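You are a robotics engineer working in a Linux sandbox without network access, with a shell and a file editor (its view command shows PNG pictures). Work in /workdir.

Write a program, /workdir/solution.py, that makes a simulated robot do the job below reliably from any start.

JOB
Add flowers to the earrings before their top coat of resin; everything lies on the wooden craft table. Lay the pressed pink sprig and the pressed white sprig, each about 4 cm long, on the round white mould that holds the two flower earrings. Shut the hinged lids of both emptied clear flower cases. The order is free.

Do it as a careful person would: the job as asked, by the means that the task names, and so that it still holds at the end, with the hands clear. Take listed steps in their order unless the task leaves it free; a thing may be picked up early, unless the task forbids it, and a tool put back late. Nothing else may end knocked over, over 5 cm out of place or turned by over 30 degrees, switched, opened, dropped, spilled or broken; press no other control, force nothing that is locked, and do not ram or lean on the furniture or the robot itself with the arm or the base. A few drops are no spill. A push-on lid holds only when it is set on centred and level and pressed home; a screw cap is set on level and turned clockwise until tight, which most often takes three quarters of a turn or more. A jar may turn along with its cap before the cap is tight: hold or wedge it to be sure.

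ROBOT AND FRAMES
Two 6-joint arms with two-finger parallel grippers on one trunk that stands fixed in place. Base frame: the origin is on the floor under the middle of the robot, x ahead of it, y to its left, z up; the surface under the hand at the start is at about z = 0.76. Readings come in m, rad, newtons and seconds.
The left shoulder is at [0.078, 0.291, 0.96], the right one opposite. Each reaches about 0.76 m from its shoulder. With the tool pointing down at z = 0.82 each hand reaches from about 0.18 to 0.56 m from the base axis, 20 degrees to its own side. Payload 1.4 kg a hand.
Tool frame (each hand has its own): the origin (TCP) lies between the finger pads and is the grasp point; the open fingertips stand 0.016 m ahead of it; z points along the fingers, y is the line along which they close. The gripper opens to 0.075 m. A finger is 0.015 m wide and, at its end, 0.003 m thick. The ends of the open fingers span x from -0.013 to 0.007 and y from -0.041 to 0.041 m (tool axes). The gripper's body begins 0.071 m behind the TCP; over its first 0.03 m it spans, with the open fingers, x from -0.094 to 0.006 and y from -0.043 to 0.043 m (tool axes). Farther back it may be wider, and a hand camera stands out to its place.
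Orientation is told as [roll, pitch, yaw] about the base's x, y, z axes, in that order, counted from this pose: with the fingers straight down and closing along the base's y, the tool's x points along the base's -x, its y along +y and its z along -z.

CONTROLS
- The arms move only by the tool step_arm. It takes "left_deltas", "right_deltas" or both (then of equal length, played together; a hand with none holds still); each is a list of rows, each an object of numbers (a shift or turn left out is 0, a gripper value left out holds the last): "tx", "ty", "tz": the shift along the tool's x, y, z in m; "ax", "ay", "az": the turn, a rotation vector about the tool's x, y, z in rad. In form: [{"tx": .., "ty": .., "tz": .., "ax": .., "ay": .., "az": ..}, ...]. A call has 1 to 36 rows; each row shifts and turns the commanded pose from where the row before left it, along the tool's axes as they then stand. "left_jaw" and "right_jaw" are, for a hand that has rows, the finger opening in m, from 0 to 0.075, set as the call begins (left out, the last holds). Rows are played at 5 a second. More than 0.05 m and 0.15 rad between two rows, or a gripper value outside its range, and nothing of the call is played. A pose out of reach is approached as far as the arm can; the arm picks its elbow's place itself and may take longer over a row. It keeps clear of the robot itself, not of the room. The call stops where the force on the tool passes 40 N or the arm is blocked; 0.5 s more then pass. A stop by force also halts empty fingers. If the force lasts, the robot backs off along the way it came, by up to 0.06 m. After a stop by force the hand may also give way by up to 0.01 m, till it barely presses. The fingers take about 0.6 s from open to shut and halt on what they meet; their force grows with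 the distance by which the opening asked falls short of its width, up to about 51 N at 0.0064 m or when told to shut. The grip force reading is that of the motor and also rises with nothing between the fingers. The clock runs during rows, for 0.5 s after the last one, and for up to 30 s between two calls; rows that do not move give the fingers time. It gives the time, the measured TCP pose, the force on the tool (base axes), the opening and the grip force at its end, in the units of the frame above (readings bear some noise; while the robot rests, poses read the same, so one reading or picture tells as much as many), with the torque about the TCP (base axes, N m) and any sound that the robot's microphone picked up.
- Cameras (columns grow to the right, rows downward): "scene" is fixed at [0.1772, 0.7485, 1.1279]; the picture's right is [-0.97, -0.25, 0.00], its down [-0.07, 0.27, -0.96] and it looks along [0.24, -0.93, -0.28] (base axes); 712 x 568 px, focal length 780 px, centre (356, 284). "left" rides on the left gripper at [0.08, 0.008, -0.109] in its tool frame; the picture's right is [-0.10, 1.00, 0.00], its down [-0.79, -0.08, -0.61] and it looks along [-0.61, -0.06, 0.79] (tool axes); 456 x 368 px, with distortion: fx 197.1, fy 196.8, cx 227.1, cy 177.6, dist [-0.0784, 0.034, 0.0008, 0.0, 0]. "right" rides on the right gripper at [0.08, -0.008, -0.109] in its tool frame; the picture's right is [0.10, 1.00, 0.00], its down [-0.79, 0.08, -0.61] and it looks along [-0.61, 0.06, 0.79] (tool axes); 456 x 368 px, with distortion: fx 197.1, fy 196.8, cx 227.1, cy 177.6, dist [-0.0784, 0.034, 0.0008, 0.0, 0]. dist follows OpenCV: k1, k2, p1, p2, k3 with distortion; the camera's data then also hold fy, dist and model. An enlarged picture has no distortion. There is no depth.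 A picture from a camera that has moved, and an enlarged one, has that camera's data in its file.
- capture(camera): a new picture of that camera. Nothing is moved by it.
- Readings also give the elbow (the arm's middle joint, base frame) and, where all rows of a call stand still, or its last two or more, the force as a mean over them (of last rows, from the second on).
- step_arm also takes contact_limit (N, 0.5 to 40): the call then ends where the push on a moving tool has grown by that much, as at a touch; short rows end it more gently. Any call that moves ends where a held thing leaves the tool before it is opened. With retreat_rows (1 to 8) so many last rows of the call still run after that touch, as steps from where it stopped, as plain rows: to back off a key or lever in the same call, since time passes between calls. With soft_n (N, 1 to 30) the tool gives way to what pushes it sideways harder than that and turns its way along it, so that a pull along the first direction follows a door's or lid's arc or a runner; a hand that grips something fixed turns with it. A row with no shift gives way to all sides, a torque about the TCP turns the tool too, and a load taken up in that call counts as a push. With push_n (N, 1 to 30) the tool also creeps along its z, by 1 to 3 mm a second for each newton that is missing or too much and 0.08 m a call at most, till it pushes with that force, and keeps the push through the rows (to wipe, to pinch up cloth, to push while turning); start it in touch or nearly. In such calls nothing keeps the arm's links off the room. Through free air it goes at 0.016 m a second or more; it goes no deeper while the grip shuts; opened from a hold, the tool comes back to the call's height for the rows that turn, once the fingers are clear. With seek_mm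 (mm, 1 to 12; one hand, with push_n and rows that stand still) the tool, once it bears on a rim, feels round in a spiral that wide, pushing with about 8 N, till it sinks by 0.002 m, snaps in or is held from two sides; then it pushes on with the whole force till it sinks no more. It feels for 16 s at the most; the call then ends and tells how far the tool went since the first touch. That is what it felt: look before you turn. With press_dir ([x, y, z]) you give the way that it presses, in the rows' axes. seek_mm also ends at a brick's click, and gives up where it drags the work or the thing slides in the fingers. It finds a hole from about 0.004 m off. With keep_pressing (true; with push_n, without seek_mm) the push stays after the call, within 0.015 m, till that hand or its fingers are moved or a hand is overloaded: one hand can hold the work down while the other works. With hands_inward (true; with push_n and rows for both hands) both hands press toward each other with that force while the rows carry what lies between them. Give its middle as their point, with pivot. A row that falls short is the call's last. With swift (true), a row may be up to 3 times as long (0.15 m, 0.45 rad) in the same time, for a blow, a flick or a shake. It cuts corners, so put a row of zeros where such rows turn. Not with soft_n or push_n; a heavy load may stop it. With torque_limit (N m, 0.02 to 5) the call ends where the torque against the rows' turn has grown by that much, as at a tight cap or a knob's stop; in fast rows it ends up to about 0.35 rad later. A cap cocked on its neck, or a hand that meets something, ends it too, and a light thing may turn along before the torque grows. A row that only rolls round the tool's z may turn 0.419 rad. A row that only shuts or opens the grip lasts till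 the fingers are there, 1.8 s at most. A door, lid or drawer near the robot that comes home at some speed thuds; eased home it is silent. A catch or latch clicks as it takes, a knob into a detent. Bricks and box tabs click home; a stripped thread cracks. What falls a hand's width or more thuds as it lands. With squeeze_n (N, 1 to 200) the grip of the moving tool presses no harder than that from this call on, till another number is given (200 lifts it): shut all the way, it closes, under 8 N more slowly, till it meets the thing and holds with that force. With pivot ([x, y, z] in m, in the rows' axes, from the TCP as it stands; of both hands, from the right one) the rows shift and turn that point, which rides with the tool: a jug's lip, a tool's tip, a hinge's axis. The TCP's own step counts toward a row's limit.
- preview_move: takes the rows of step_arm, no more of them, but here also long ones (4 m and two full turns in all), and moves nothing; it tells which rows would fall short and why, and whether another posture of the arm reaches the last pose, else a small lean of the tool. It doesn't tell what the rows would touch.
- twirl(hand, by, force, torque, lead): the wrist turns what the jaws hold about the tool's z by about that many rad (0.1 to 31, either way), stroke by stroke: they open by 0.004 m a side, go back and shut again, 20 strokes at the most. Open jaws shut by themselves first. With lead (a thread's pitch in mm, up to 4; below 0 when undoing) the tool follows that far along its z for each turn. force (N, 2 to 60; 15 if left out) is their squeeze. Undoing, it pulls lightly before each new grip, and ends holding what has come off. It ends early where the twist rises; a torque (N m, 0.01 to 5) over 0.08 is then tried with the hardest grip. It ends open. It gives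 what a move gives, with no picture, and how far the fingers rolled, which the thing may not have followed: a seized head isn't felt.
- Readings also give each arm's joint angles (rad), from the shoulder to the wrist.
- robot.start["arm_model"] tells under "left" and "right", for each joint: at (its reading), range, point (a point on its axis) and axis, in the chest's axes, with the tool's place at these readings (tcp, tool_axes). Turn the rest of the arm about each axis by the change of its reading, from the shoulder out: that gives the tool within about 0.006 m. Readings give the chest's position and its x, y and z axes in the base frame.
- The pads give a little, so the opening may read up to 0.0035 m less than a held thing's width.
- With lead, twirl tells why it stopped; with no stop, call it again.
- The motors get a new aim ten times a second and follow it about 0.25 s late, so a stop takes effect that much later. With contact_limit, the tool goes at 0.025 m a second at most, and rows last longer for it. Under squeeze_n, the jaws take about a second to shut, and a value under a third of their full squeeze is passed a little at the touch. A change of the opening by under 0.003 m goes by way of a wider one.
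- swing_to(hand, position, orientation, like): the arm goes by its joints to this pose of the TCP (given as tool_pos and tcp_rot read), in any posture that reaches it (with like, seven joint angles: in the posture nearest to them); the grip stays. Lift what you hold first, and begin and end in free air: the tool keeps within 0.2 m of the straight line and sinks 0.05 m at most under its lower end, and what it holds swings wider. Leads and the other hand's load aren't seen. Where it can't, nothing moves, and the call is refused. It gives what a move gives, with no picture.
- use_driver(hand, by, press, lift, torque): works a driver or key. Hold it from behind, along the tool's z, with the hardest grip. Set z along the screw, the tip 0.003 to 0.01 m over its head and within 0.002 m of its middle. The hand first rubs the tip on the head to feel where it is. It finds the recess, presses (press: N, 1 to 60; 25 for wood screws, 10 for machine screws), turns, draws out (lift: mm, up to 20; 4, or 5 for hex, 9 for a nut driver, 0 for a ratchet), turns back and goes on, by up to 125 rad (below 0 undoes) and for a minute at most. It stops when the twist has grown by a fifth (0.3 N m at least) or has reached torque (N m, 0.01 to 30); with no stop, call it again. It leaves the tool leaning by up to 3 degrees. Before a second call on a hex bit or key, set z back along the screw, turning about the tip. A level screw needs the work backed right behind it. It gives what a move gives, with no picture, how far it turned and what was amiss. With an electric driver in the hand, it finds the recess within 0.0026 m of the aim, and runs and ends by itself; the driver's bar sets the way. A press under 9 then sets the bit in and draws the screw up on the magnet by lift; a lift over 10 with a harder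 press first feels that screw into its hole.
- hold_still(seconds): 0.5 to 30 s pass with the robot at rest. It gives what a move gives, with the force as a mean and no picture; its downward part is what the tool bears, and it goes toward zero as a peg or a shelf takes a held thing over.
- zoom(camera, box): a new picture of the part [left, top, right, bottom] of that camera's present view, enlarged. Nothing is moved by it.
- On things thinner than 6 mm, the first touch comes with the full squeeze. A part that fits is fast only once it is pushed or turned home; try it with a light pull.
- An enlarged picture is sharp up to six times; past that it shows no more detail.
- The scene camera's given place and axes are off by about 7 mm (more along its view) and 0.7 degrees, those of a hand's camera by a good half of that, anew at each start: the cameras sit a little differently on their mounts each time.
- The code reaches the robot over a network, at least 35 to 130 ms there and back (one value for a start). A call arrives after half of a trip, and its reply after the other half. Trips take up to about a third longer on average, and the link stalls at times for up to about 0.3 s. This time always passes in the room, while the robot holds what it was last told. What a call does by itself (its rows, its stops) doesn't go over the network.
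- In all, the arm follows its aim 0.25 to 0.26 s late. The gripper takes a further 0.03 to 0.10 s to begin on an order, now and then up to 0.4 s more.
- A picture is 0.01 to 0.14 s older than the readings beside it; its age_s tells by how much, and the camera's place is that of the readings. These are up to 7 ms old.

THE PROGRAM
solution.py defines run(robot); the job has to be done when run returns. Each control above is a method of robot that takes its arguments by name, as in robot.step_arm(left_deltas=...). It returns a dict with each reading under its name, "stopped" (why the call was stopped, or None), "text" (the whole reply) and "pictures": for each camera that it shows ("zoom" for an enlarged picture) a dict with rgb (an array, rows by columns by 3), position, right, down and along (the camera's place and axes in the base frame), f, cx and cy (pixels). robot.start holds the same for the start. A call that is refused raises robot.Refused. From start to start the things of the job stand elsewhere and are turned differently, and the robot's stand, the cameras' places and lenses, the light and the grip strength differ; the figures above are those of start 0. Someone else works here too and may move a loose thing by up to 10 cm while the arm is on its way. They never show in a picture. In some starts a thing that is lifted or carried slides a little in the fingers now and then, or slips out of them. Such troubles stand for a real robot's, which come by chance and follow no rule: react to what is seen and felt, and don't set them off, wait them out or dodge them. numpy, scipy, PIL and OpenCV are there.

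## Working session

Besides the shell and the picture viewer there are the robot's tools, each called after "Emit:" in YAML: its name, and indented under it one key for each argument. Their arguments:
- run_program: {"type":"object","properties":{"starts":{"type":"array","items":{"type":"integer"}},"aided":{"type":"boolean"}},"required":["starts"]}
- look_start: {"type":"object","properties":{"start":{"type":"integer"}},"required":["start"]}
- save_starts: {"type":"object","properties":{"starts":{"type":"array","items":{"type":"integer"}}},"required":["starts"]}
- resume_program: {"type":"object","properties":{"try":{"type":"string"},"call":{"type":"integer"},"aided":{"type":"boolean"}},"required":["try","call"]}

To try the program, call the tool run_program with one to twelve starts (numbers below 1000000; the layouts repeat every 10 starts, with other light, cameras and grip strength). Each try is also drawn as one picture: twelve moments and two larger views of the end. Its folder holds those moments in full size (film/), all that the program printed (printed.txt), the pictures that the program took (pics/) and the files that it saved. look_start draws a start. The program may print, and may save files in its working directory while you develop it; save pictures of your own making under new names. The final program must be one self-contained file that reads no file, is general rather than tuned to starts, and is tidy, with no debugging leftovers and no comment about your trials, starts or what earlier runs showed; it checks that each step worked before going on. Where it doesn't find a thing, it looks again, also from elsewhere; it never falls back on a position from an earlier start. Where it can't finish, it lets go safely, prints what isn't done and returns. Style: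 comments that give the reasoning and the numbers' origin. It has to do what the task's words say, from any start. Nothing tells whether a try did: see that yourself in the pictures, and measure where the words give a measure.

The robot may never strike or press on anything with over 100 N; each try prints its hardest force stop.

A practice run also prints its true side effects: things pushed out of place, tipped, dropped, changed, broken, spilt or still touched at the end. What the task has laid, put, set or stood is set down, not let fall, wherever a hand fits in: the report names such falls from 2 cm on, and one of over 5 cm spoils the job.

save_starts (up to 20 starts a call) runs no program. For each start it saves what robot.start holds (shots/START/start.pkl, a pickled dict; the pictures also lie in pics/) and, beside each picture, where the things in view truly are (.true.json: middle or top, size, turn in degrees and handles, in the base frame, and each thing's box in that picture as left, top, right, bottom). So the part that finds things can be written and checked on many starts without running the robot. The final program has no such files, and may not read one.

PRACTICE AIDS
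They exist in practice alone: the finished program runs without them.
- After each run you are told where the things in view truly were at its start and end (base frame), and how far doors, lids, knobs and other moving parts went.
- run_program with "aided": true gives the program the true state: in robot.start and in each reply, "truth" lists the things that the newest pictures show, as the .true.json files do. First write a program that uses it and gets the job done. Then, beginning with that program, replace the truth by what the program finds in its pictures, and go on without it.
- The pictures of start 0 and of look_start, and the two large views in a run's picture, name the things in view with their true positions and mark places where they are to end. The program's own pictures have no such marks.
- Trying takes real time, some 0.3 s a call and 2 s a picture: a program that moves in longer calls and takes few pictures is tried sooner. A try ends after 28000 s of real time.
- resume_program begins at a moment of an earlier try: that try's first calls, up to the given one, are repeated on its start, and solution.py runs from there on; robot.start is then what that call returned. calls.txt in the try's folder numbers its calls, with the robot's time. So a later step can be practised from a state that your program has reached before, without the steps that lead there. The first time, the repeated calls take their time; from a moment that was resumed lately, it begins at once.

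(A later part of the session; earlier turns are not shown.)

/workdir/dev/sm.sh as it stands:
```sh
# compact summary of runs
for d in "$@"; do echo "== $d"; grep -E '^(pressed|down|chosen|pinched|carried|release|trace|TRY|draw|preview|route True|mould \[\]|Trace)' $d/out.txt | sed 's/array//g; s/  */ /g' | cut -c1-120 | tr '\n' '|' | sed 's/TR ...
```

```bash
cd /workdir && sh dev/sm.sh runs/011_*
```

```text
== runs/011_start20
pressed True 0.0147|pressed True 0.0156|
TRY pink 0 False|chosen 0.1 wrist -10 lean 0.0|down True [ 1.8 -0.3 -0.9]|pinched True 0.0157 24.7 None|chosen 0.5 wrist 58 lean 0.0|carried True 0.0157 None|release True [ 0.5 0.8 -0.6]|trace 0.99 (([-0.0029, -0.0014]), 6)|
TRY white 0 False|chosen 0.7 wrist -76 lean 0.0|down True [-0.4 0. -1.3]|pinched True 0.0156 25.4 None|chosen 0.4 wrist 47 lean 0.0|carried True 0.0156 None|release True [1.4 0.7 1.6]|trace 0.99 (([ 0.0013, -0.0006]), -3)|trace 0.99 (([-0.0016, 0.0014]), 3)|
== runs/011_start21
pressed True 0.0139|pressed True 0.0157|
TRY pink 0 False|preview right hand would fall short: row 3 (row 3: the arm would meet the robot's body; short by 0.058 m and 0.0 rad; |preview right hand would fall short: row 3 (row 3: the arm would meet the robot's body; short by 0.049 m and 0.0 rad; |preview right hand would fall short: row 3 (row 3: the arm would meet the robot's body; short by 0.057 m and 0.0 rad; |preview right hand would fall short: row 2, 3 (row 2: the arm would meet the robot's body; short by 0.018 m and 0.0 ra|preview right hand would fall short: row 3, 4 (row 3: the arm would meet the robot's body; short by 0.025 m and 0.0 ra|preview right hand would fall short: row 5 (row 5: the arm would meet the robot's body; short by 0.035 m and 0.0 rad; |chosen 3.3 wrist 3 lean 0.0|down True [ 0.7 -0.8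 0.8]|pinched True 0.0148 15.7 None|chosen 0.0 wrist -1 lean 0.0|carried True 0.0148 None|release True [0.8 0.7 1.2]|trace 0.99 (([-0.0053, -0.0028]), 0)|
TRY white 0 False|chosen 0.0 wrist -4 lean 0.0|down True [-0. -0.8 -1.3]|pinched True 0.0158 21.3 None|chosen 0.5 wrist -13 lean 0.0|carried True 0.0158 None|release True [ 1.4 -0.1 -0.4]|trace 0.99 (([-0.0003, -0.0013]), 3)|trace 0.99 (([-0.0023, 0.0031]), 6)|
== runs/011_start24
pressed True 0.0143|pressed True 0.016|
TRY pink 0 False|chosen 0.1 wrist -12 lean 0.0|down True [ 0.6 0.5 -1. ]|pinched True 0.0158 20.7 None|chosen 0.0 wrist 2 lean 0.0|carried True 0.0158 None|release True [0.8 0.4 1.3]|trace 0.98 (([-0.0027, -0.001 ]), 3)|
TRY white 0 False|chosen 2.3 wrist -35 lean 0.0|down True [ 0.9 -0.5 -0.2]|pinched True 0.0159 20.6 None|chosen 0.1 wrist -17 lean 0.0|carried True 0.0159 None|release True [-0.5 0.8 1.5]|trace 0.99 (([ 0. , -0.0003]), 0)|trace 0.96 (([-0.0032, -0.0033]), 3)|
== runs/011_start25
pressed True 0.0145|pressed True 0.0143|
TRY pink 0 False|chosen 0.7 wrist -82 lean 0.0|down True [ 1. -0.8 1.7]|pinched True 0.0154 18.5 None|chosen 1.0 wrist -88 lean 0.0|carried True 0.0148 None|release True [1.8 1.1 1.6]|trace 0.99 (([0.0017, 0.0038]), 24)|
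TRY white 0 False|chosen 0.8 wrist -87 lean 0.0|down True [-0.2 -2.5 -0.8]|pinched True 0.0154 22.0 None|chosen 3.0 wrist 59 lean 0.05|carried True 0.0154 None|release True [0.3 0.3 1. ]|trace 0.99 (([ 0.0001, -0.0003]), 0)|trace 0.98 (([-0.0039, -0.002 ]), 33)|
== runs/011_start27
pressed True 0.0142|pressed True 0.0143|
TRY pink 0 False|chosen 0.0 wrist 1 lean 0.0|down True [ 0. -0.3 -1.3]|pinched True 0.015 19.4 None|chosen 0.0 wrist -2 lean 0.0|carried True 0.015 None|release True [1.6 1.3 0.7]|trace 0.99 (([ 0.0015, -0.0033]), 24)|
TRY white 0 False|chosen 0.5 wrist -58 lean 0.0|down True [ 0.9 0.2 -0.2]|pinched True 0.0155 25.2 None|chosen 0.3 wrist -13 lean 0.0|carried True 0.0155 None|release True [0.2 0.1 1.2]|trace 0.99 (([0.0007, 0.0006]), 0)|trace 0.96 (([-0.0025, 0.0022]), 6)|
== runs/011_start28
pressed True 0.015|pressed True 0.0162|
TRY pink 0 False|chosen 0.8 wrist 86 lean 0.0|down True [-0. 1.9 0.7]|pinched False 0.0135 0.2 stopped in row 5 (right hand): the held thing left the tool; the commanded pose is now the meas|
TRY white 0 False|chosen 0.5 wrist -58 lean 0.0|down True [ 0.2 -0.8 0.5]|pinched True 0.0157 28.5 None|chosen 0.0 wrist 2 lean 0.0|carried True 0.0157 None|release True [ 1.9 -1.1 0.2]|trace 0.99 (([-0.0022, -0.0014]), 6)|
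TRY pink 1 False|chosen 0.6 wrist -70 lean 0.0|down True [ 0.2 -0.8 -0.5]|pinched True 0.0158 28.2 None|chosen 0.9 wrist 58 lean 0.0|carried True 0.0158 None|release True [2.8 0.6 1.2]|trace 0.99 (([-0.001 , 0.0005]), -3)|trace 0.97 (([-0.0007, 0.0038]), 3)|
```

```bash
cd /workdir && wc -l src/*.py dev/devlog.py && cat src/d_job.py
```

```text
  369 src/a_geom.py
  336 src/b_vision.py
  181 src/c_arm.py
  486 src/d_job.py
   29 dev/devlog.py
 1401 total
# --------------------------------------------------------------- searching

SAFE_HEIGHT = 0.10      # open lids stand 0.07 m high, and the hand may sag by 0.01 m
FARTHEST = 0.64         # from an arm's base: beyond this not even leaning fingers work
CAMERA = (0.08, 0, -0.125)      # given: from the fingertips, in tool axes
STAND_FRONT = 0.175     # x of the front edge of the robot's stand, with 0.01 m to spare

# Where the hand looks from: x, y toward its own side, height, yaw toward that side.
# They cover the arm's part of the table; the low, turned ones make the joints'
# errors differ from view to view, so that calibrate() can tell them apart.
LOOKOUTS = [(0.29, 0.32, 0.185, 0.0), (0.34, 0.20, 0.10, -1.3), (0.29, 0.10, 0.185, 0.0),
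            (0.34, 0.22, 0.10, 1.3), (0.46, 0.28, 0.17, 0.0), (0.42, 0.11, 0.17, 0.0)]
# Added to them for the first round and for each further look from elsewhere.
ROUNDS = [(0, 0, 0, 0), (0.01, -0.07, 0, -0.4), (-0.02, 0.08, 0, 0.3)]


def lookout(arm, x, y, height, yaw):
    own_side = 1 if arm.side == "left" else -1
    arm.rise(SAFE_HEIGHT)
    arm.move(above((x, own_side * y), height), tool_axes_for(own_side * yaw), jaw=JAW_OPEN)


def park(arm):
    """High up in front of its own shoulder, clear of the work and of the other arm."""
    lookout(arm, *LOOKOUTS[0])


def get_bearings(arm):
    """Look the table over and calibrate the arm from those pictures."""
    for shift in ROUNDS:
        arm.views, close_ups = [], []
        for pose in LOOKOUTS:
            lookout(arm, *np.add(pose, shift))
            arm.look()
            if len(close_ups) < 3:
                close_ups.append(arm.look([140, 100, 316, 220]))    # round the fingertips
        # Only the fingers are dark in all three, whatever lies behind them.
        close_ups[0].rgb = np.max([view.rgb for view in close_ups], 0)
        if calibrate(arm.chain, arm.views, close_ups[0]):
            return True
        arm.chain.errors = np.zeros_like(arm.chain.errors)
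    return False


def over_stand(tip, axes):
    """How far the hand's camera is back over the robot's own stand, which hides the table."""
    return max(0.0, STAND_FRONT - (tip + axes @ CAMERA)[0])


def hover(arm, point, height=SAFE_HEIGHT):
    """Hold the open hand so that its camera has a free view of a point."""
    yaw = arm.outward(point)
    # The arm is at ease from 0.24 to 0.50 m out; the camera sees 0.1 m either way.
    reach = np.clip(arm.distance(point), 0.24, 0.50)
    tip = above(arm.chain.points[0] + reach * heading(yaw), height)
    pose = arm.stance(tip + [over_stand(tip, tool_axes_for(yaw)), 0, 0], yaw)
    arm.rise(SAFE_HEIGHT)
    if pose:
        arm.move(*pose, jaw=JAW_OPEN)


def search(arm, kind, candidates_in, look_closer, skip=()):
    """The first candidate that a closer look bears out, or None.

    Things may have been moved since a picture was taken, so each visit adds a
    new one, and the table is looked over anew when the candidates run out.
    """
    for count, shift in enumerate([None] + ROUNDS):
        if count:
            arm.views = []
            for pose in LOOKOUTS:
                lookout(arm, *np.add(pose, shift))
                arm.look()
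        visited = list(skip)
        for _ in range(4):
            for view in arm.views:
                if kind not in view.candidates:
                    view.candidates[kind] = candidates_in(view)
            fresh = [(score, guess) for view in arm.views for score, guess in view.candidates[kind]
                     if arm.distance(guess.place) < FARTHEST
                     and all(apart(guess.place, other.place) > 0.02 for other in visited)]
            if not fresh:
                break
            guess = max(fresh, key=lambda pair: pair[0])[1]
            note("visit", kind, count, guess.place.round(3), round(float(max(f[0] for f in fresh)), 2))  # DEV
            thing = look_closer(guess)
            arm.look()
            if thing:
                return thing
            visited.append(guess)
    return None


# -------------------------------------------------------------------- lids

PUSH_RADIUS = 0.05      # from the hinge: long leverage, yet 8 mm inside the lid's edge
LID_TOP = 0.0155        # a shut lid's height


def look_at_case(arm, guess):
    hover(arm, guess.place, 0.13)
    # Case and open lid fit in 0.075 m round a point 0.025 m over its middle.
    return fit_case(arm.look_at(above(guess.place, 0.025), 0.075), guess)


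def find_open_case(arm, skip):
    def look_closer(guess):
        case = look_at_case(arm, guess)
        return case if case and case.lid > 0 else None

    return search(arm, "case", case_candidates, look_closer, skip)


def lid_stroke(arm, case):
    """Poses that put a finger behind the lid and fold it down along its arc, or None.

    The hand stands crosswise and open, and its far finger's flat pad pushes:
    that reaches farthest with the fingers upright.
    """
    # The lid's stop is at 125 degrees; 0.02 m behind it leaves room for its edge.
    widest = np.clip(case.lid, np.radians(100), np.radians(125))
    behind = case.on_lid(widest, PUSH_RADIUS) + 0.02 * case.back
    arc = [case.on_lid(angle, PUSH_RADIUS) for angle in np.radians([100, 85, 65, 45, 25, 10, 2])]
    points = [above(behind, SAFE_HEIGHT + 0.01), behind] + arc
    strokes = [[arm.stance(point, case.yaw - way * np.pi / 2, (0, way * 0.039, 0))
                for point in points] for way in (1, -1)]
    return min((poses for poses in strokes if all(poses)), default=None,
               key=lambda poses: sum(lean_of(axes) for _, axes in poses))


def fold_lid(arm, case):
    """One stroke; True if the finger came to bear on something a shut lid's height."""
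    poses = lid_stroke(arm, case)
    if poses is None or not arm.move(*poses[0], jaw=JAW_OPEN):
        return False
    still = fit_case(arm.look_at(case.place, 0.065), case)
    if still and apart(still.place, case.place) > 0.008:
        return False
    if not arm.follow(poses[1:], pace=0.008):
        return False
    # The lid rests on its catch at about 3 degrees; 10 mm give the 5 N that shut it.
    touched = arm.bear_down(0.010, 0.014)
    tip, axes = arm.pose()
    finger = tip + 0.039 * axes[:, 1] * np.sign(axes[:, 1] @ case.back)
    note("pressed", touched, round(finger[2] - TABLE_Z, 4))  # DEV
    return touched and abs(finger[2] - TABLE_Z - LID_TOP) < 0.004


def shut_case(arm, case):
    """The case once its lid has been both felt and seen to be shut, else None."""
    felt = False
    for strokes in range(4):
        case = look_at_case(arm, case)
        if case is None or (felt and case.lid == 0):
            return case
        if strokes < 3:
            felt = fold_lid(arm, case)
    return None


def shut_lids(arm):
    """Shut both cases; returns what is left undone."""
    shut = []
    for _ in range(3):
        cases = []
        while len(shut + cases) < 2 and (case := find_open_case(arm, shut + cases)):
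            cases.append(case)
        # The nearer one first: the stroke ends in front of a case, where the
        # other's lid must not stand up any more.
        for case in sorted(cases, key=lambda case: case.place @ cases[0].back):
            if case := shut_case(arm, case):
                shut.append(case)
        if len(shut) == 2 or not cases:
            break
    return [] if len(shut) == 2 else [f"{2 - len(shut)} of the two lids not seen shut"]


# ------------------------------------------------------------------ sprigs

COLOURS = ("pink", "white")
PAD = (0.001, 0, 0)     # the middle of the fingertips' flat ends, in tool axes
PINCH = 0.013           # under 3 mm less than a head's width: 20 N at 8 N a mm
ASTRIDE = 0.024         # nearly 4 mm of room on each side of a head
CARRY_HEIGHT = 0.032    # over the low things, with 0.01 m for the hand's sag


def finger_points(tip, axes, jaw):
    """Points along the fingers' undersides, which slope up toward the tool's -x."""
    back = np.linspace(-0.006, 0.06, 23)
    rise = np.maximum(back - 0.005, 0) * 0.85
    edges = [sign * (jaw / 2 + thickness) for sign in (-1, 1)
             for thickness in (0 * rise, 0.003 + 0.25 * rise)]
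    return np.vstack([tip + np.c_[-back, edge, -rise] @ axes.T for edge in edges])


def wrist_turn(arm, tip, axes):
    return wrap(yaw_of(axes) - arm.outward(tip))


def strain(arm, tip, axes):
    """A cost, on the scale of one near bump, for what makes a pose less sure.

    Leaning fingers tilt the sprig, a stretched arm moves in jerks, and a camera
    over the robot's stand sees nothing.
    """
    stretch = max(0.0, 1.0 - arm.elbow_bend(tip, axes))
    return (10 * lean_of(axes) + 0.5 * abs(wrist_turn(arm, tip, axes)) + 4 * stretch
            + 2 * (over_stand(tip, axes) > 0))


def cheapest_allowed(arm, options, height):
    """Of (cost, tip, axes) the best pose that the arm can come down to, or None."""
    note("options", sorted(round(float(o[0]), 1) for o in options)[:4])  # DEV
    for _, tip, axes in sorted(options, key=lambda option: option[0]):
        if arm.allows([arm.raised(tip, axes, height), (tip - 0.01 * UP, axes)]):
            note("chosen", round(float(_), 1), "wrist", round(np.degrees(wrist_turn(arm, tip, axes))), "lean", round(lean_of(axes), 2))  # DEV
            return tip, axes
    return None


def plan_pinch(arm, sprig, relief, tolerated):
    """A pose with the open fingers on either side of the head, or None."""
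    hits, near_hits = relief.bump_counter(0.001), relief.bump_counter(0.004)
    options = []
    for slant in np.radians([0, 12, -12, 24, -24, 36, -36]):    # then a finger meets the stem
        for flip in (0, np.pi):
            pose = arm.stance(sprig.place - SPRIG_HEIGHT * UP, sprig.stem + flip + slant,
                              PAD, leans=(0.0, 0.1))
            # The head is 2 mm thick, so both fingertips must be down on the same level.
            if pose is None or abs(pose[1][2, 1]) > 0.02:
                continue
            fingers = finger_points(*pose, ASTRIDE)
            if hits(fingers) <= tolerated:
                cost = 3 * hits(fingers) + near_hits(fingers) + 3 * abs(slant) + strain(arm, *pose)
                options.append((cost, *pose))
    return cheapest_allowed(arm, options, SAFE_HEIGHT)


def come_down_on(arm, sprig, pose, jaw, look_again):
    """Bring the fingertips to bear in a pose planned for a sprig, if that is still there."""
    tip, axes = pose
    # From 0.025 m up, fingers 0.036 m apart leave the whole head in view.
    arm.move(*arm.raised(tip, axes, SAFE_HEIGHT), jaw=0.036)
    arm.move(tip + 0.025 * UP, axes, pace=0.02)
    seen = sprig if over_stand(tip, axes) else look_again(arm.look_at(sprig.place, 0.045))
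    if seen is None or max(apart(seen.place, sprig.place), apart(seen.end, sprig.end)) > 0.008:
        return False
    arm.wait(2, jaw=jaw)
    tip = tip + seen.place - sprig.place
    done = arm.ease_to(tip + 0.003 * UP, axes, 0.003) and arm.bear_down(0.004, 0.009)
    note("down", done, ((tip - arm.pose()[0]) @ axes * 1000).round(1))  # DEV
    return done


def holding(arm):
    """Empty fingers get to the ordered opening, and the motor then rests."""
    return arm.reading("width") > PINCH + 0.0008 and arm.reading("grasp_force") > 5


def pinch(arm):
    """Close on the head and lift it; True if it came along."""
    # To an opening, not shut: a full squeeze shoots so thin a thing out of the fingers.
    arm.wait(5, jaw=PINCH)
    if holding(arm):
        arm.move(*arm.raised(*arm.pose(), CARRY_HEIGHT), pace=0.008)
    note("pinched", holding(arm), arm.reading("width"), arm.reading("grasp_force"), arm.reply["stopped"])  # DEV
    return holding(arm)


def draw_clear(arm, sprig, relief, look_again):
    """Slide a sprig that leaves the fingers no room onto open wood, with shut fingertips."""
    hits, near_hits = relief.bump_counter(0.0), relief.bump_counter(0.016)
    options = []
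    for wrist in np.radians(np.arange(-90, 91, 30)):
        for lean in (0.0, 0.3, 0.6):
            # Close to the robot the fingers must lean inward to keep the hand off its stand.
            inward = tool_axes_for(arm.outward(sprig.place) + wrist, lean, np.pi)
            pose = (sprig.place, inward) if lean else arm.stance(sprig.place, yaw_of(inward))
            if pose:
                fingers = finger_points(pose[0] + 0.004 * UP, pose[1], 0.0)
                options.append((3 * hits(fingers) + strain(arm, *pose), *pose))

    def cost(shift):
        way = np.vstack([sprig.outline() + part * shift for part in np.linspace(0.2, 1, 8)])
        goal = sprig.place + shift
        # Upright fingers work in any direction from x = 0.28 m out to a reach of 0.45 m.
        awkward = max(0.28 - goal[0], arm.distance(goal) - 0.45, 0)
        return (hits(way) + 2 * near_hits(sprig.outline() + shift) + 400 * awkward
                + 100 * np.linalg.norm(shift))

    shift = min((length * heading(angle) for length in (0.02, 0.04, 0.06)
                 for angle in np.radians(np.arange(0, 360, 20))), key=cost)
    note("draw", shift.round(3))  # DEV
    pose = cheapest_allowed(arm, options, SAFE_HEIGHT)
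    if pose and come_down_on(arm, sprig, (pose[0] + 0.002 * UP, pose[1]), 0.002, look_again):
        for _ in range(4):      # the push fades or grows as the joints move; keep it up
            arm.nudge(shift / 4)


def plan_lay(arm, mould, twist, relief):
    """A pose that lays the held sprig beside the mould's middle, or None.

    `twist` is the stem's angle from the hand's yaw.
    """
    hits, near_hits = relief.bump_counter(0.001), relief.bump_counter(0.004)
    now = wrist_turn(arm, *arm.pose())
    options = []
    for wrist in np.radians(np.arange(-105, 106, 15)):
        yaw = arm.outward(mould.place) + wrist
        stem = yaw + twist
        # 0.014 m to either side leaves room for a finger between the two heads.
        for aside in (0.014, -0.014):
            head = (mould.place + aside * heading(stem + np.pi / 2)
                    - (STEM_END - HEAD_RADIUS) / 2 * heading(stem))
            pose = arm.stance(head, yaw, PAD)
            if pose and abs(wrist - now) < 2.6:     # so the short way round is the wrist's
                points = np.vstack([finger_points(*pose, ASTRIDE), Sprig(head, stem).outline()])
                options.append((hits(points) + 0.2 * near_hits(points) + strain(arm, *pose), *pose))
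    return cheapest_allowed(arm, options, CARRY_HEIGHT)


def carry(arm, tip, axes):
    """Carry the sprig to over a pose; True if it is still in the fingers.

    The way is low and over bare wood where it can be, so that a sprig that slips
    neither falls far nor lands among other things; over the tall things if need be.
    """
    start, start_axes = arm.pose()
    ends = above(start, 0), above(tip, 0)
    middle = np.mean(ends, 0)
    relief = Relief(arm.views, middle, apart(*ends) / 2 + 0.14)
    close, wide = relief.widened(0.02), relief.widened(0.04)    # under the sprig, the hand
    options = []
    for via in middle + [(x, y, 0) for x in np.linspace(-0.1, 0.1, 9) for y in np.linspace(-0.1, 0.1, 9)]:
        if via[0] < min(start[0], tip[0]) or arm.distance(via) > max(map(arm.distance, ends)):
            continue    # nearer to the robot's stand or farther out than the two ends
        cost, blocked = 0.0, False
        for end in ends:
            points = np.linspace(end, via, 60)
            # What stands round the two ends was weighed when those were chosen.
            away = np.linalg.norm(points[:, None] - ends, axis=2).min(1)
            blocked |= bool(np.any((wide(points) == TALL) & (away > 0.04)))
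            cost += apart(end, via) * (1 + 4 * np.mean(close(points) >= LOW))
        options.append((blocked, cost, via))
    blocked, _, via = min(options, key=lambda option: option[:2])
    note("route", blocked, (via - middle).round(3))  # DEV
    height = CARRY_HEIGHT + blocked * (TALL - LOW)
    half_turned = turn(turn_vector(axes @ start_axes.T) / 2) @ start_axes
    poses = [(start, start_axes), (via, half_turned), (tip, axes)]
    arm.follow([arm.raised(*pose, height) for pose in poses], pace=0.015)
    note("carried", holding(arm), arm.reading("width"), arm.reply["stopped"])  # DEV
    return holding(arm)


def let_go(arm):
    """Open just enough, and rise clear."""
    arm.wait(3, jaw=ASTRIDE)
    arm.rise(SAFE_HEIGHT)


def see_mould(arm, guess):
    """The mould, if it shows near where it was."""
    near = [pair for pair in mould_candidates(arm.look_at(guess.place, 0.07))
            if apart(pair[1].place, guess.place) < 0.025]
    note("mould", [(round(float(s), 2), m.place.round(4)) for s, m in near], len(LOG) - 1)  # DEV
    return near[0][1] if near else None


class Decorating:
    """Gets both sprigs onto the mould, going by what each new look at it shows."""

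    def __init__(self, arm):
        self.arm = arm
        self.mould = None
        self.laid = {}      # by colour: the sprigs that were let go over the mould

    def move_mould_to(self, mould):
        """Take a new sighting of the mould; what lies on it goes along."""
        if self.mould:
            shift = mould.place - self.mould.place
            self.laid = {colour: Sprig(sprig.place + shift, sprig.stem)
                         for colour, sprig in self.laid.items()}
        self.mould = mould

    def inspect(self):
        """Colours of the sprigs that are seen on the mould; None if that isn't found."""
        def look_closer(guess):
            hover(self.arm, guess.place)
            return see_mould(self.arm, guess)

        mould = search(self.arm, "mould", mould_candidates, look_closer)
        if mould is None:
            return None
        self.move_mould_to(mould)
        seen = {}
        view = self.arm.look_at(mould.place, 0.05) if self.laid else None
        for colour, expected in self.laid.items():
            sprig = trace_sprig(view, expected, 0.016, seen.values())
            if sprig and apart(sprig.place, mould.place) < MOULD_RADIUS:
                seen[colour] = sprig
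        self.laid.update(seen)
        return set(seen)

    def find_on_table(self, colour):
        def look_closer(guess):
            hover(self.arm, guess.place)
            return find_sprig(self.arm.look_at(guess.place, 0.055), guess.place, colour, 0.02)

        return search(self.arm, colour, lambda view: sprig_candidates(view, colour), look_closer)

    def relief(self, centre):
        relief = Relief(self.arm.views, centre, 0.12)
        relief.add_mould(self.mould, self.laid.values())
        return relief

    def fetch(self, colour, sprig, tries):
        """Pick a sprig up, or first make room round it; True if it is in the fingers."""
        on_mould = sprig is self.laid.pop(colour, None)

        def look_again(view):
            if on_mould:
                return trace_sprig(view, sprig, 0.008, self.laid.values())
            return find_sprig(view, sprig.place, colour, 0.012)

        relief = self.relief(sprig.place)
        relief.leave_out(sprig)
        # A scuff in the wood can pass for a thing, so each try minds bumps less.
        pose = plan_pinch(self.arm, sprig, relief, tolerated=tries)
        if pose is None:
            draw_clear(self.arm, sprig, relief, look_again)
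            return False
        return come_down_on(self.arm, sprig, pose, ASTRIDE, look_again) and pinch(self.arm)

    def deliver(self, colour, sprig):
        """Take the held sprig to the mould, or back to its place if that fails."""
        arm = self.arm
        home = sprig.place - SPRIG_HEIGHT * UP, arm.pose()[1]
        twist = sprig.stem - yaw_of(home[1])
        pose = plan_lay(arm, self.mould, twist, self.relief(self.mould.place))
        if pose and carry(arm, *pose) and (mould := see_mould(arm, self.mould)):
            pose = pose[0] + mould.place - self.mould.place, pose[1]
            self.move_mould_to(mould)
        elif holding(arm):
            pose = home
            carry(arm, *pose)
        if holding(arm):
            arm.ease_to(pose[0] + 0.001 * UP, pose[1], 0.006)     # all but touching
        tip, axes = arm.pose()
        pose and note("release", holding(arm), ((tip - pose[0]) * 1000).round(1))  # DEV
        if apart(tip, self.mould.place) < MOULD_RADIUS + 0.01:
            self.laid[colour] = Sprig(above(tip, MOULD_HEIGHT + SPRIG_HEIGHT), yaw_of(axes) + twist)

    def run(self):
        """Returns what is left undone."""
        tries = dict.fromkeys(COLOURS, 0)
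        while True:
            seen = self.inspect()
            if seen is None:
                return ["the round white mould was not found"]
            wanting = [colour for colour in COLOURS
                       if colour not in seen or not self.laid[colour].lies_on(self.mould)]
            colour = min(wanting, key=tries.get, default=None)
            if colour is None or tries[colour] >= MOST_TRIES:
                return [f"the {colour} sprig is not seen lying on the mould" for colour in wanting]
            note("TRY", colour, tries[colour], colour in seen)  # DEV
            sprig = self.laid[colour] if colour in seen else self.find_on_table(colour)
            if sprig is None:
                tries[colour] = MOST_TRIES
                continue
            if self.fetch(colour, sprig, tries[colour]):
                self.deliver(colour, sprig)
            let_go(self.arm)
            tries[colour] += 1


MOST_TRIES = 7


def run(robot):
    left, right = Arm(robot, "left"), Arm(robot, "right")
    undone = []
    park(right)
    for arm, work in ((left, lambda: shut_lids(left)), (right, Decorating(right).run)):
        undone += work() if get_bearings(arm) else ["no bearings"]
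        park(arm)
    print("Not done: " + "; ".join(undone) if undone else "Done.")
```

```bash
cd /workdir && cat src/c_arm.py && cat dev/devlog.py dev/mk.sh dev/sm.sh
```

```text
# ------------------------------------------------------------------ motion

def tool_axes_for(yaw, lean=0.0, toward=0.0):
    """Fingers down, turned by `yaw`, their tips leaning by `lean` toward that angle."""
    return turn(-lean * heading(toward + np.pi / 2)) @ turn(yaw * UP) @ FINGERS_DOWN


def yaw_of(axes):
    return np.arctan2(-axes[1, 0] - axes[0, 1], axes[1, 1] - axes[0, 0])


def lean_of(axes):
    return float(np.arccos(np.clip(-axes[2, 2], -1, 1)))


class Arm:
    """Moves one hand and takes its pictures.

    Places are true ones, of the point midway between the fingertips' ends.
    """

    def __init__(self, robot, side):
        self.robot, self.side = robot, side
        self.chain = Chain(robot.start, side)
        self.reply = robot.start
        self.order = read_pose(robot.start, side)   # rows add to the last ordered pose
        self.views = []                             # whole pictures, the newest last

    def reading(self, name):
        return self.reply[f"{self.side}_{name}"]

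    def pose(self):
        """True place of the fingertips and true tool axes."""
        tcp, axes = read_pose(self.reply, self.side)
        rotation, shift = self.chain.correction(np.array(self.reading("joint angles")))
        return rotation @ (tcp + TIP_AHEAD * axes[:, 2]) + shift, rotation @ axes

    def outward(self, point):
        """Angle from this arm's base to a point."""
        away = point - self.chain.points[0]
        return np.arctan2(away[1], away[0])

    def distance(self, point):
        return apart(point, self.chain.points[0])

    def elbow_bend(self, tip, axes):
        return self.chain.inverse(tip - TIP_AHEAD * axes[:, 2], axes)[0][3]

    def stance(self, point, yaw, offset=(0, 0, 0), leans=(0.0, 0.8)):
        """The most upright (tip, axes) that brings a spot of the tool to a point, or None.

        `offset` is that spot, in tool axes from between the fingertips. Leaning
        the fingers outward lengthens the arm's reach.
        """
        for lean in np.arange(leans[0], leans[1] + 0.01, 0.05):
            axes = tool_axes_for(yaw, lean, self.outward(point))
            tip = point - axes @ offset
            if self.chain.inverse(tip - TIP_AHEAD * axes[:, 2], axes)[1]:
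                return tip, axes
        return None

    def raised(self, tip, axes, height):
        """That pose at another height, leaning more if the arm needs it there."""
        tip = above(tip, height)
        return self.stance(tip, yaw_of(axes), leans=(lean_of(axes), 1.0)) or (tip, axes)

    def play(self, rows, jaw=None, **options):
        """Play rows; False if they were cut short."""
        if jaw is not None:
            options[self.side + "_jaw"] = jaw
        for first in range(0, len(rows), 36):
            options[self.side + "_deltas"] = rows[first:first + 36]
            self.reply = self.robot.step_arm(**options)
            log_move(self)  # DEV
            if self.reply["stopped"] or "out of reach" in self.reply["text"]:
                self.order = read_pose(self.reply, self.side)   # the robot does the same
                return False
        return True

    def rows_through(self, poses, pace, spin_pace):
        """Rows through (tip, axes) poses in straight lines, and the pose they end on."""
        rows, (at, now) = [], self.order
        for tip, axes in poses:
            goal, goal_axes = self.chain.order_for(tip - TIP_AHEAD * axes[:, 2], axes)
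            spin = turn_vector(now.T @ goal_axes)
            count = int(max(np.linalg.norm(goal - at) / pace, np.linalg.norm(spin) / spin_pace)) + 1
            for _ in range(count):
                values = np.r_[now.T @ (goal - at), spin] / count
                rows.append(dict(zip(("tx", "ty", "tz", "ax", "ay", "az"), map(float, values))))
                now = now @ turn(spin / count)
            at = goal
        return rows, (at, now)

    def allows(self, poses):
        """Whether the robot, which knows its own body, would get to all these poses."""
        rows = self.rows_through(poses, 0.1, 1.0)[0]
        reply = self.robot.preview_move(**{self.side + "_deltas": rows})
        "short" in reply["text"] and note("preview", reply["text"][:110])  # DEV
        return "fall short" not in reply["text"]

    def follow(self, poses, pace=0.03, **options):
        """Go through the poses at `pace` m a row; 0.14 rad is just under a row's limit."""
        rows, self.order = self.rows_through(poses, pace, 0.14)
        return self.play(rows, **options)

    def move(self, tip, axes, **options):
        return self.follow([(tip, axes)], **options)

    def nudge(self, shift):
        """Shift the ordered pose by a vector in base axes, at 0.01 m a second."""
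        at, axes = self.order
        self.order = at + shift, axes
        count = int(np.linalg.norm(shift) / 0.002) + 1
        return self.play([dict(zip(("tx", "ty", "tz"), map(float, shift @ axes / count)))] * count)

    def ease_to(self, tip, axes, tolerance):
        """Come down to a pose; True if the fingertips got within `tolerance` sideways.

        Friction leaves the hand up to 10 mm off its order, and differently after
        each move, so every short step orders what the readings say is left.
        """
        moving = self.move(tip + 0.016 * UP, axes, pace=0.01)
        for _ in range(12):
            miss = tip - self.pose()[0]
            aside = np.hypot(*miss[:2]) > tolerance / 2
            held_up = read_pose(self.reply, self.side)[0][2] - self.order[0][2] > 0.016
            if not moving or held_up or (miss[2] > -0.001 and not aside):
                break
            moving = self.nudge(np.r_[0.6 * miss[:2] * aside, np.clip(miss[2], -0.007, 0)])
        tip_now = self.pose()[0]
        return moving and apart(tip, tip_now) < tolerance and tip_now[2] < tip[2] + 0.003

    def bear_down(self, push, travel):
        """Go on down till the hand has stayed `push` m behind; False if it never does.

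        The joints give about 1 N a mm, which is a finer measure than the force reading.
        """
        start, ordered = self.pose()[0][2], 0.0
        while True:
            sunk = start - self.pose()[0][2]
            if ordered - sunk >= push or sunk > travel:
                return sunk <= travel
            step = min(0.005, push + 0.001 - (ordered - sunk))
            self.nudge(-step * UP)
            ordered += step

    def rise(self, height):
        """Straight up, if the fingertips are lower than that."""
        tip, axes = self.pose()
        if tip[2] < TABLE_Z + height - 0.015:
            self.move(*self.raised(tip, axes, height), pace=0.015)

    def wait(self, rows, **options):
        return self.play([{}] * rows, **options)

    def look(self, box=None):
        """A picture of the hand's camera, or of that part of it enlarged."""
        if box is None:
            picture = self.robot.capture(camera=self.side)["pictures"][self.side]
        else:
            picture = self.robot.zoom(camera=self.side, box=box)["pictures"]["zoom"]
        log_picture(self, picture)  # DEV
        view = HandView(picture, self.reply, self.side).settle(self.chain)
        if box is None:
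            self.views.append(view)
        return view

    def look_at(self, point, radius):
        """An enlarged picture of what lies within `radius` of a point."""
        lens = HandView(self.robot.start["pictures"][self.side], self.robot.start, self.side)
        tip, axes = self.pose()
        local = axes.T @ (point - tip) + [0, 0, TIP_AHEAD]
        pixels = lens.project_tool(local + radius * np.vstack([np.eye(3), -np.eye(3)]),
                                   self.chain.errors)
        size = np.array(lens.rgb.shape[1::-1])
        # The box keeps the picture's shape, stays inside it and enlarges up to 6 times.
        half = size * np.clip((np.ptp(pixels, axis=0) / size).max(), 1 / 6, 1) / 2
        middle = np.clip((pixels.min(0) + pixels.max(0)) / 2, half, size - half)
        return self.look([int(edge) for edge in np.r_[middle - half, middle + half]])


import pickle, inspect, atexit
LOG=[];OUT=[]
np.set_printoptions(precision=4,suppress=True,linewidth=200)
def note(*a): OUT.append(' '.join(str(x) for x in a))
def _who():
    for f in inspect.stack(0)[2:]:
        if f.function not in('play','follow','move','wait','look','look_at','nudge','lookout','<lambda>','<listcomp>'): return f.function
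def log_move(arm):
    r=arm.reply;h=arm.side
    extra={k:v for k,v in r.items() if not k.startswith(('left_','right_','chest','right joints','left joints')) and k not in('text','truth','pictures','time_s','stopped')}
    p,R=read_pose(r,h)
    note('  mv',_who(),h[0],r['time_s'],'tip',(arm.pose()[0]-[0,0,TABLE_Z]).round(4),'lag',((p-arm.order[0])*1000).round(1),np.degrees(turn_vector(R@arm.order[1].T)).round(1),'F',r.get(h+'_mean force',r[h+'_force']),'w',r[h+'_width'],r[h+'_grasp_force'],r['stopped'] or '',extra or '')
def log_picture(arm,pic):
    LOG.append(dict(tag=_who(),cam=arm.side,pic=pic,errors=arm.chain.errors.copy(),r={k:v for k,v in arm.reply.items() if k!='pictures'}))
    note('  pic',len(LOG)-1,LOG[-1]['tag'])
def scenezoom(robot,P,half=0.05,tag='scene'):
    v=View(robot.start['pictures']['scene']);u,w=v.project(np.array(P));h=v.focal[0]*half/np.linalg.norm(P-v.place)
    u=np.clip(u,h*1.25,712-h*1.25);w=np.clip(w,h,568-h)
    r=robot.zoom(camera='scene',box=[int(x) for x in (u-h*1.25,w-h,u+h*1.25,w+h)])
    LOG.append(dict(tag=tag,cam='scene',pic=r['pictures']['zoom'],r={}))
    note('  scene',len(LOG)-1,[(t['name'][:5]+t['name'][-4:],t['centre'],t.get('now',t.get('yaw')),t.get('tilt')) for t in r.get('truth',[]) if ('sprig' in t['name'] or 'case' in t['name']) and apart(t['centre'],P)<0.07])
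_run=run
def run(robot):
    LOG.append(dict(tag='start',r=robot.start))
    try: _run(robot)
    except Exception:
        import traceback;note(traceback.format_exc());raise
    finally:
        pickle.dump(LOG,open('log.pkl','wb')); open('out.txt','w').write('\n'.join(OUT)+'\n')
cd /workdir && cat src/[abcd]_*.py dev/devlog.py > solution.py && python3 -m py_compile solution.py && python3 --version
# compact summary of runs
for d in "$@"; do echo "== $d"; grep -E '^(pressed|down|chosen|pinched|carried|release|trace|TRY|draw|preview|route True|mould \[\]|Trace)' $d/out.txt | sed 's/array//g; s/  */ /g' | cut -c1-120 | tr '\n' '|' | sed 's/TRY/\nTRY/g'; echo; done
```

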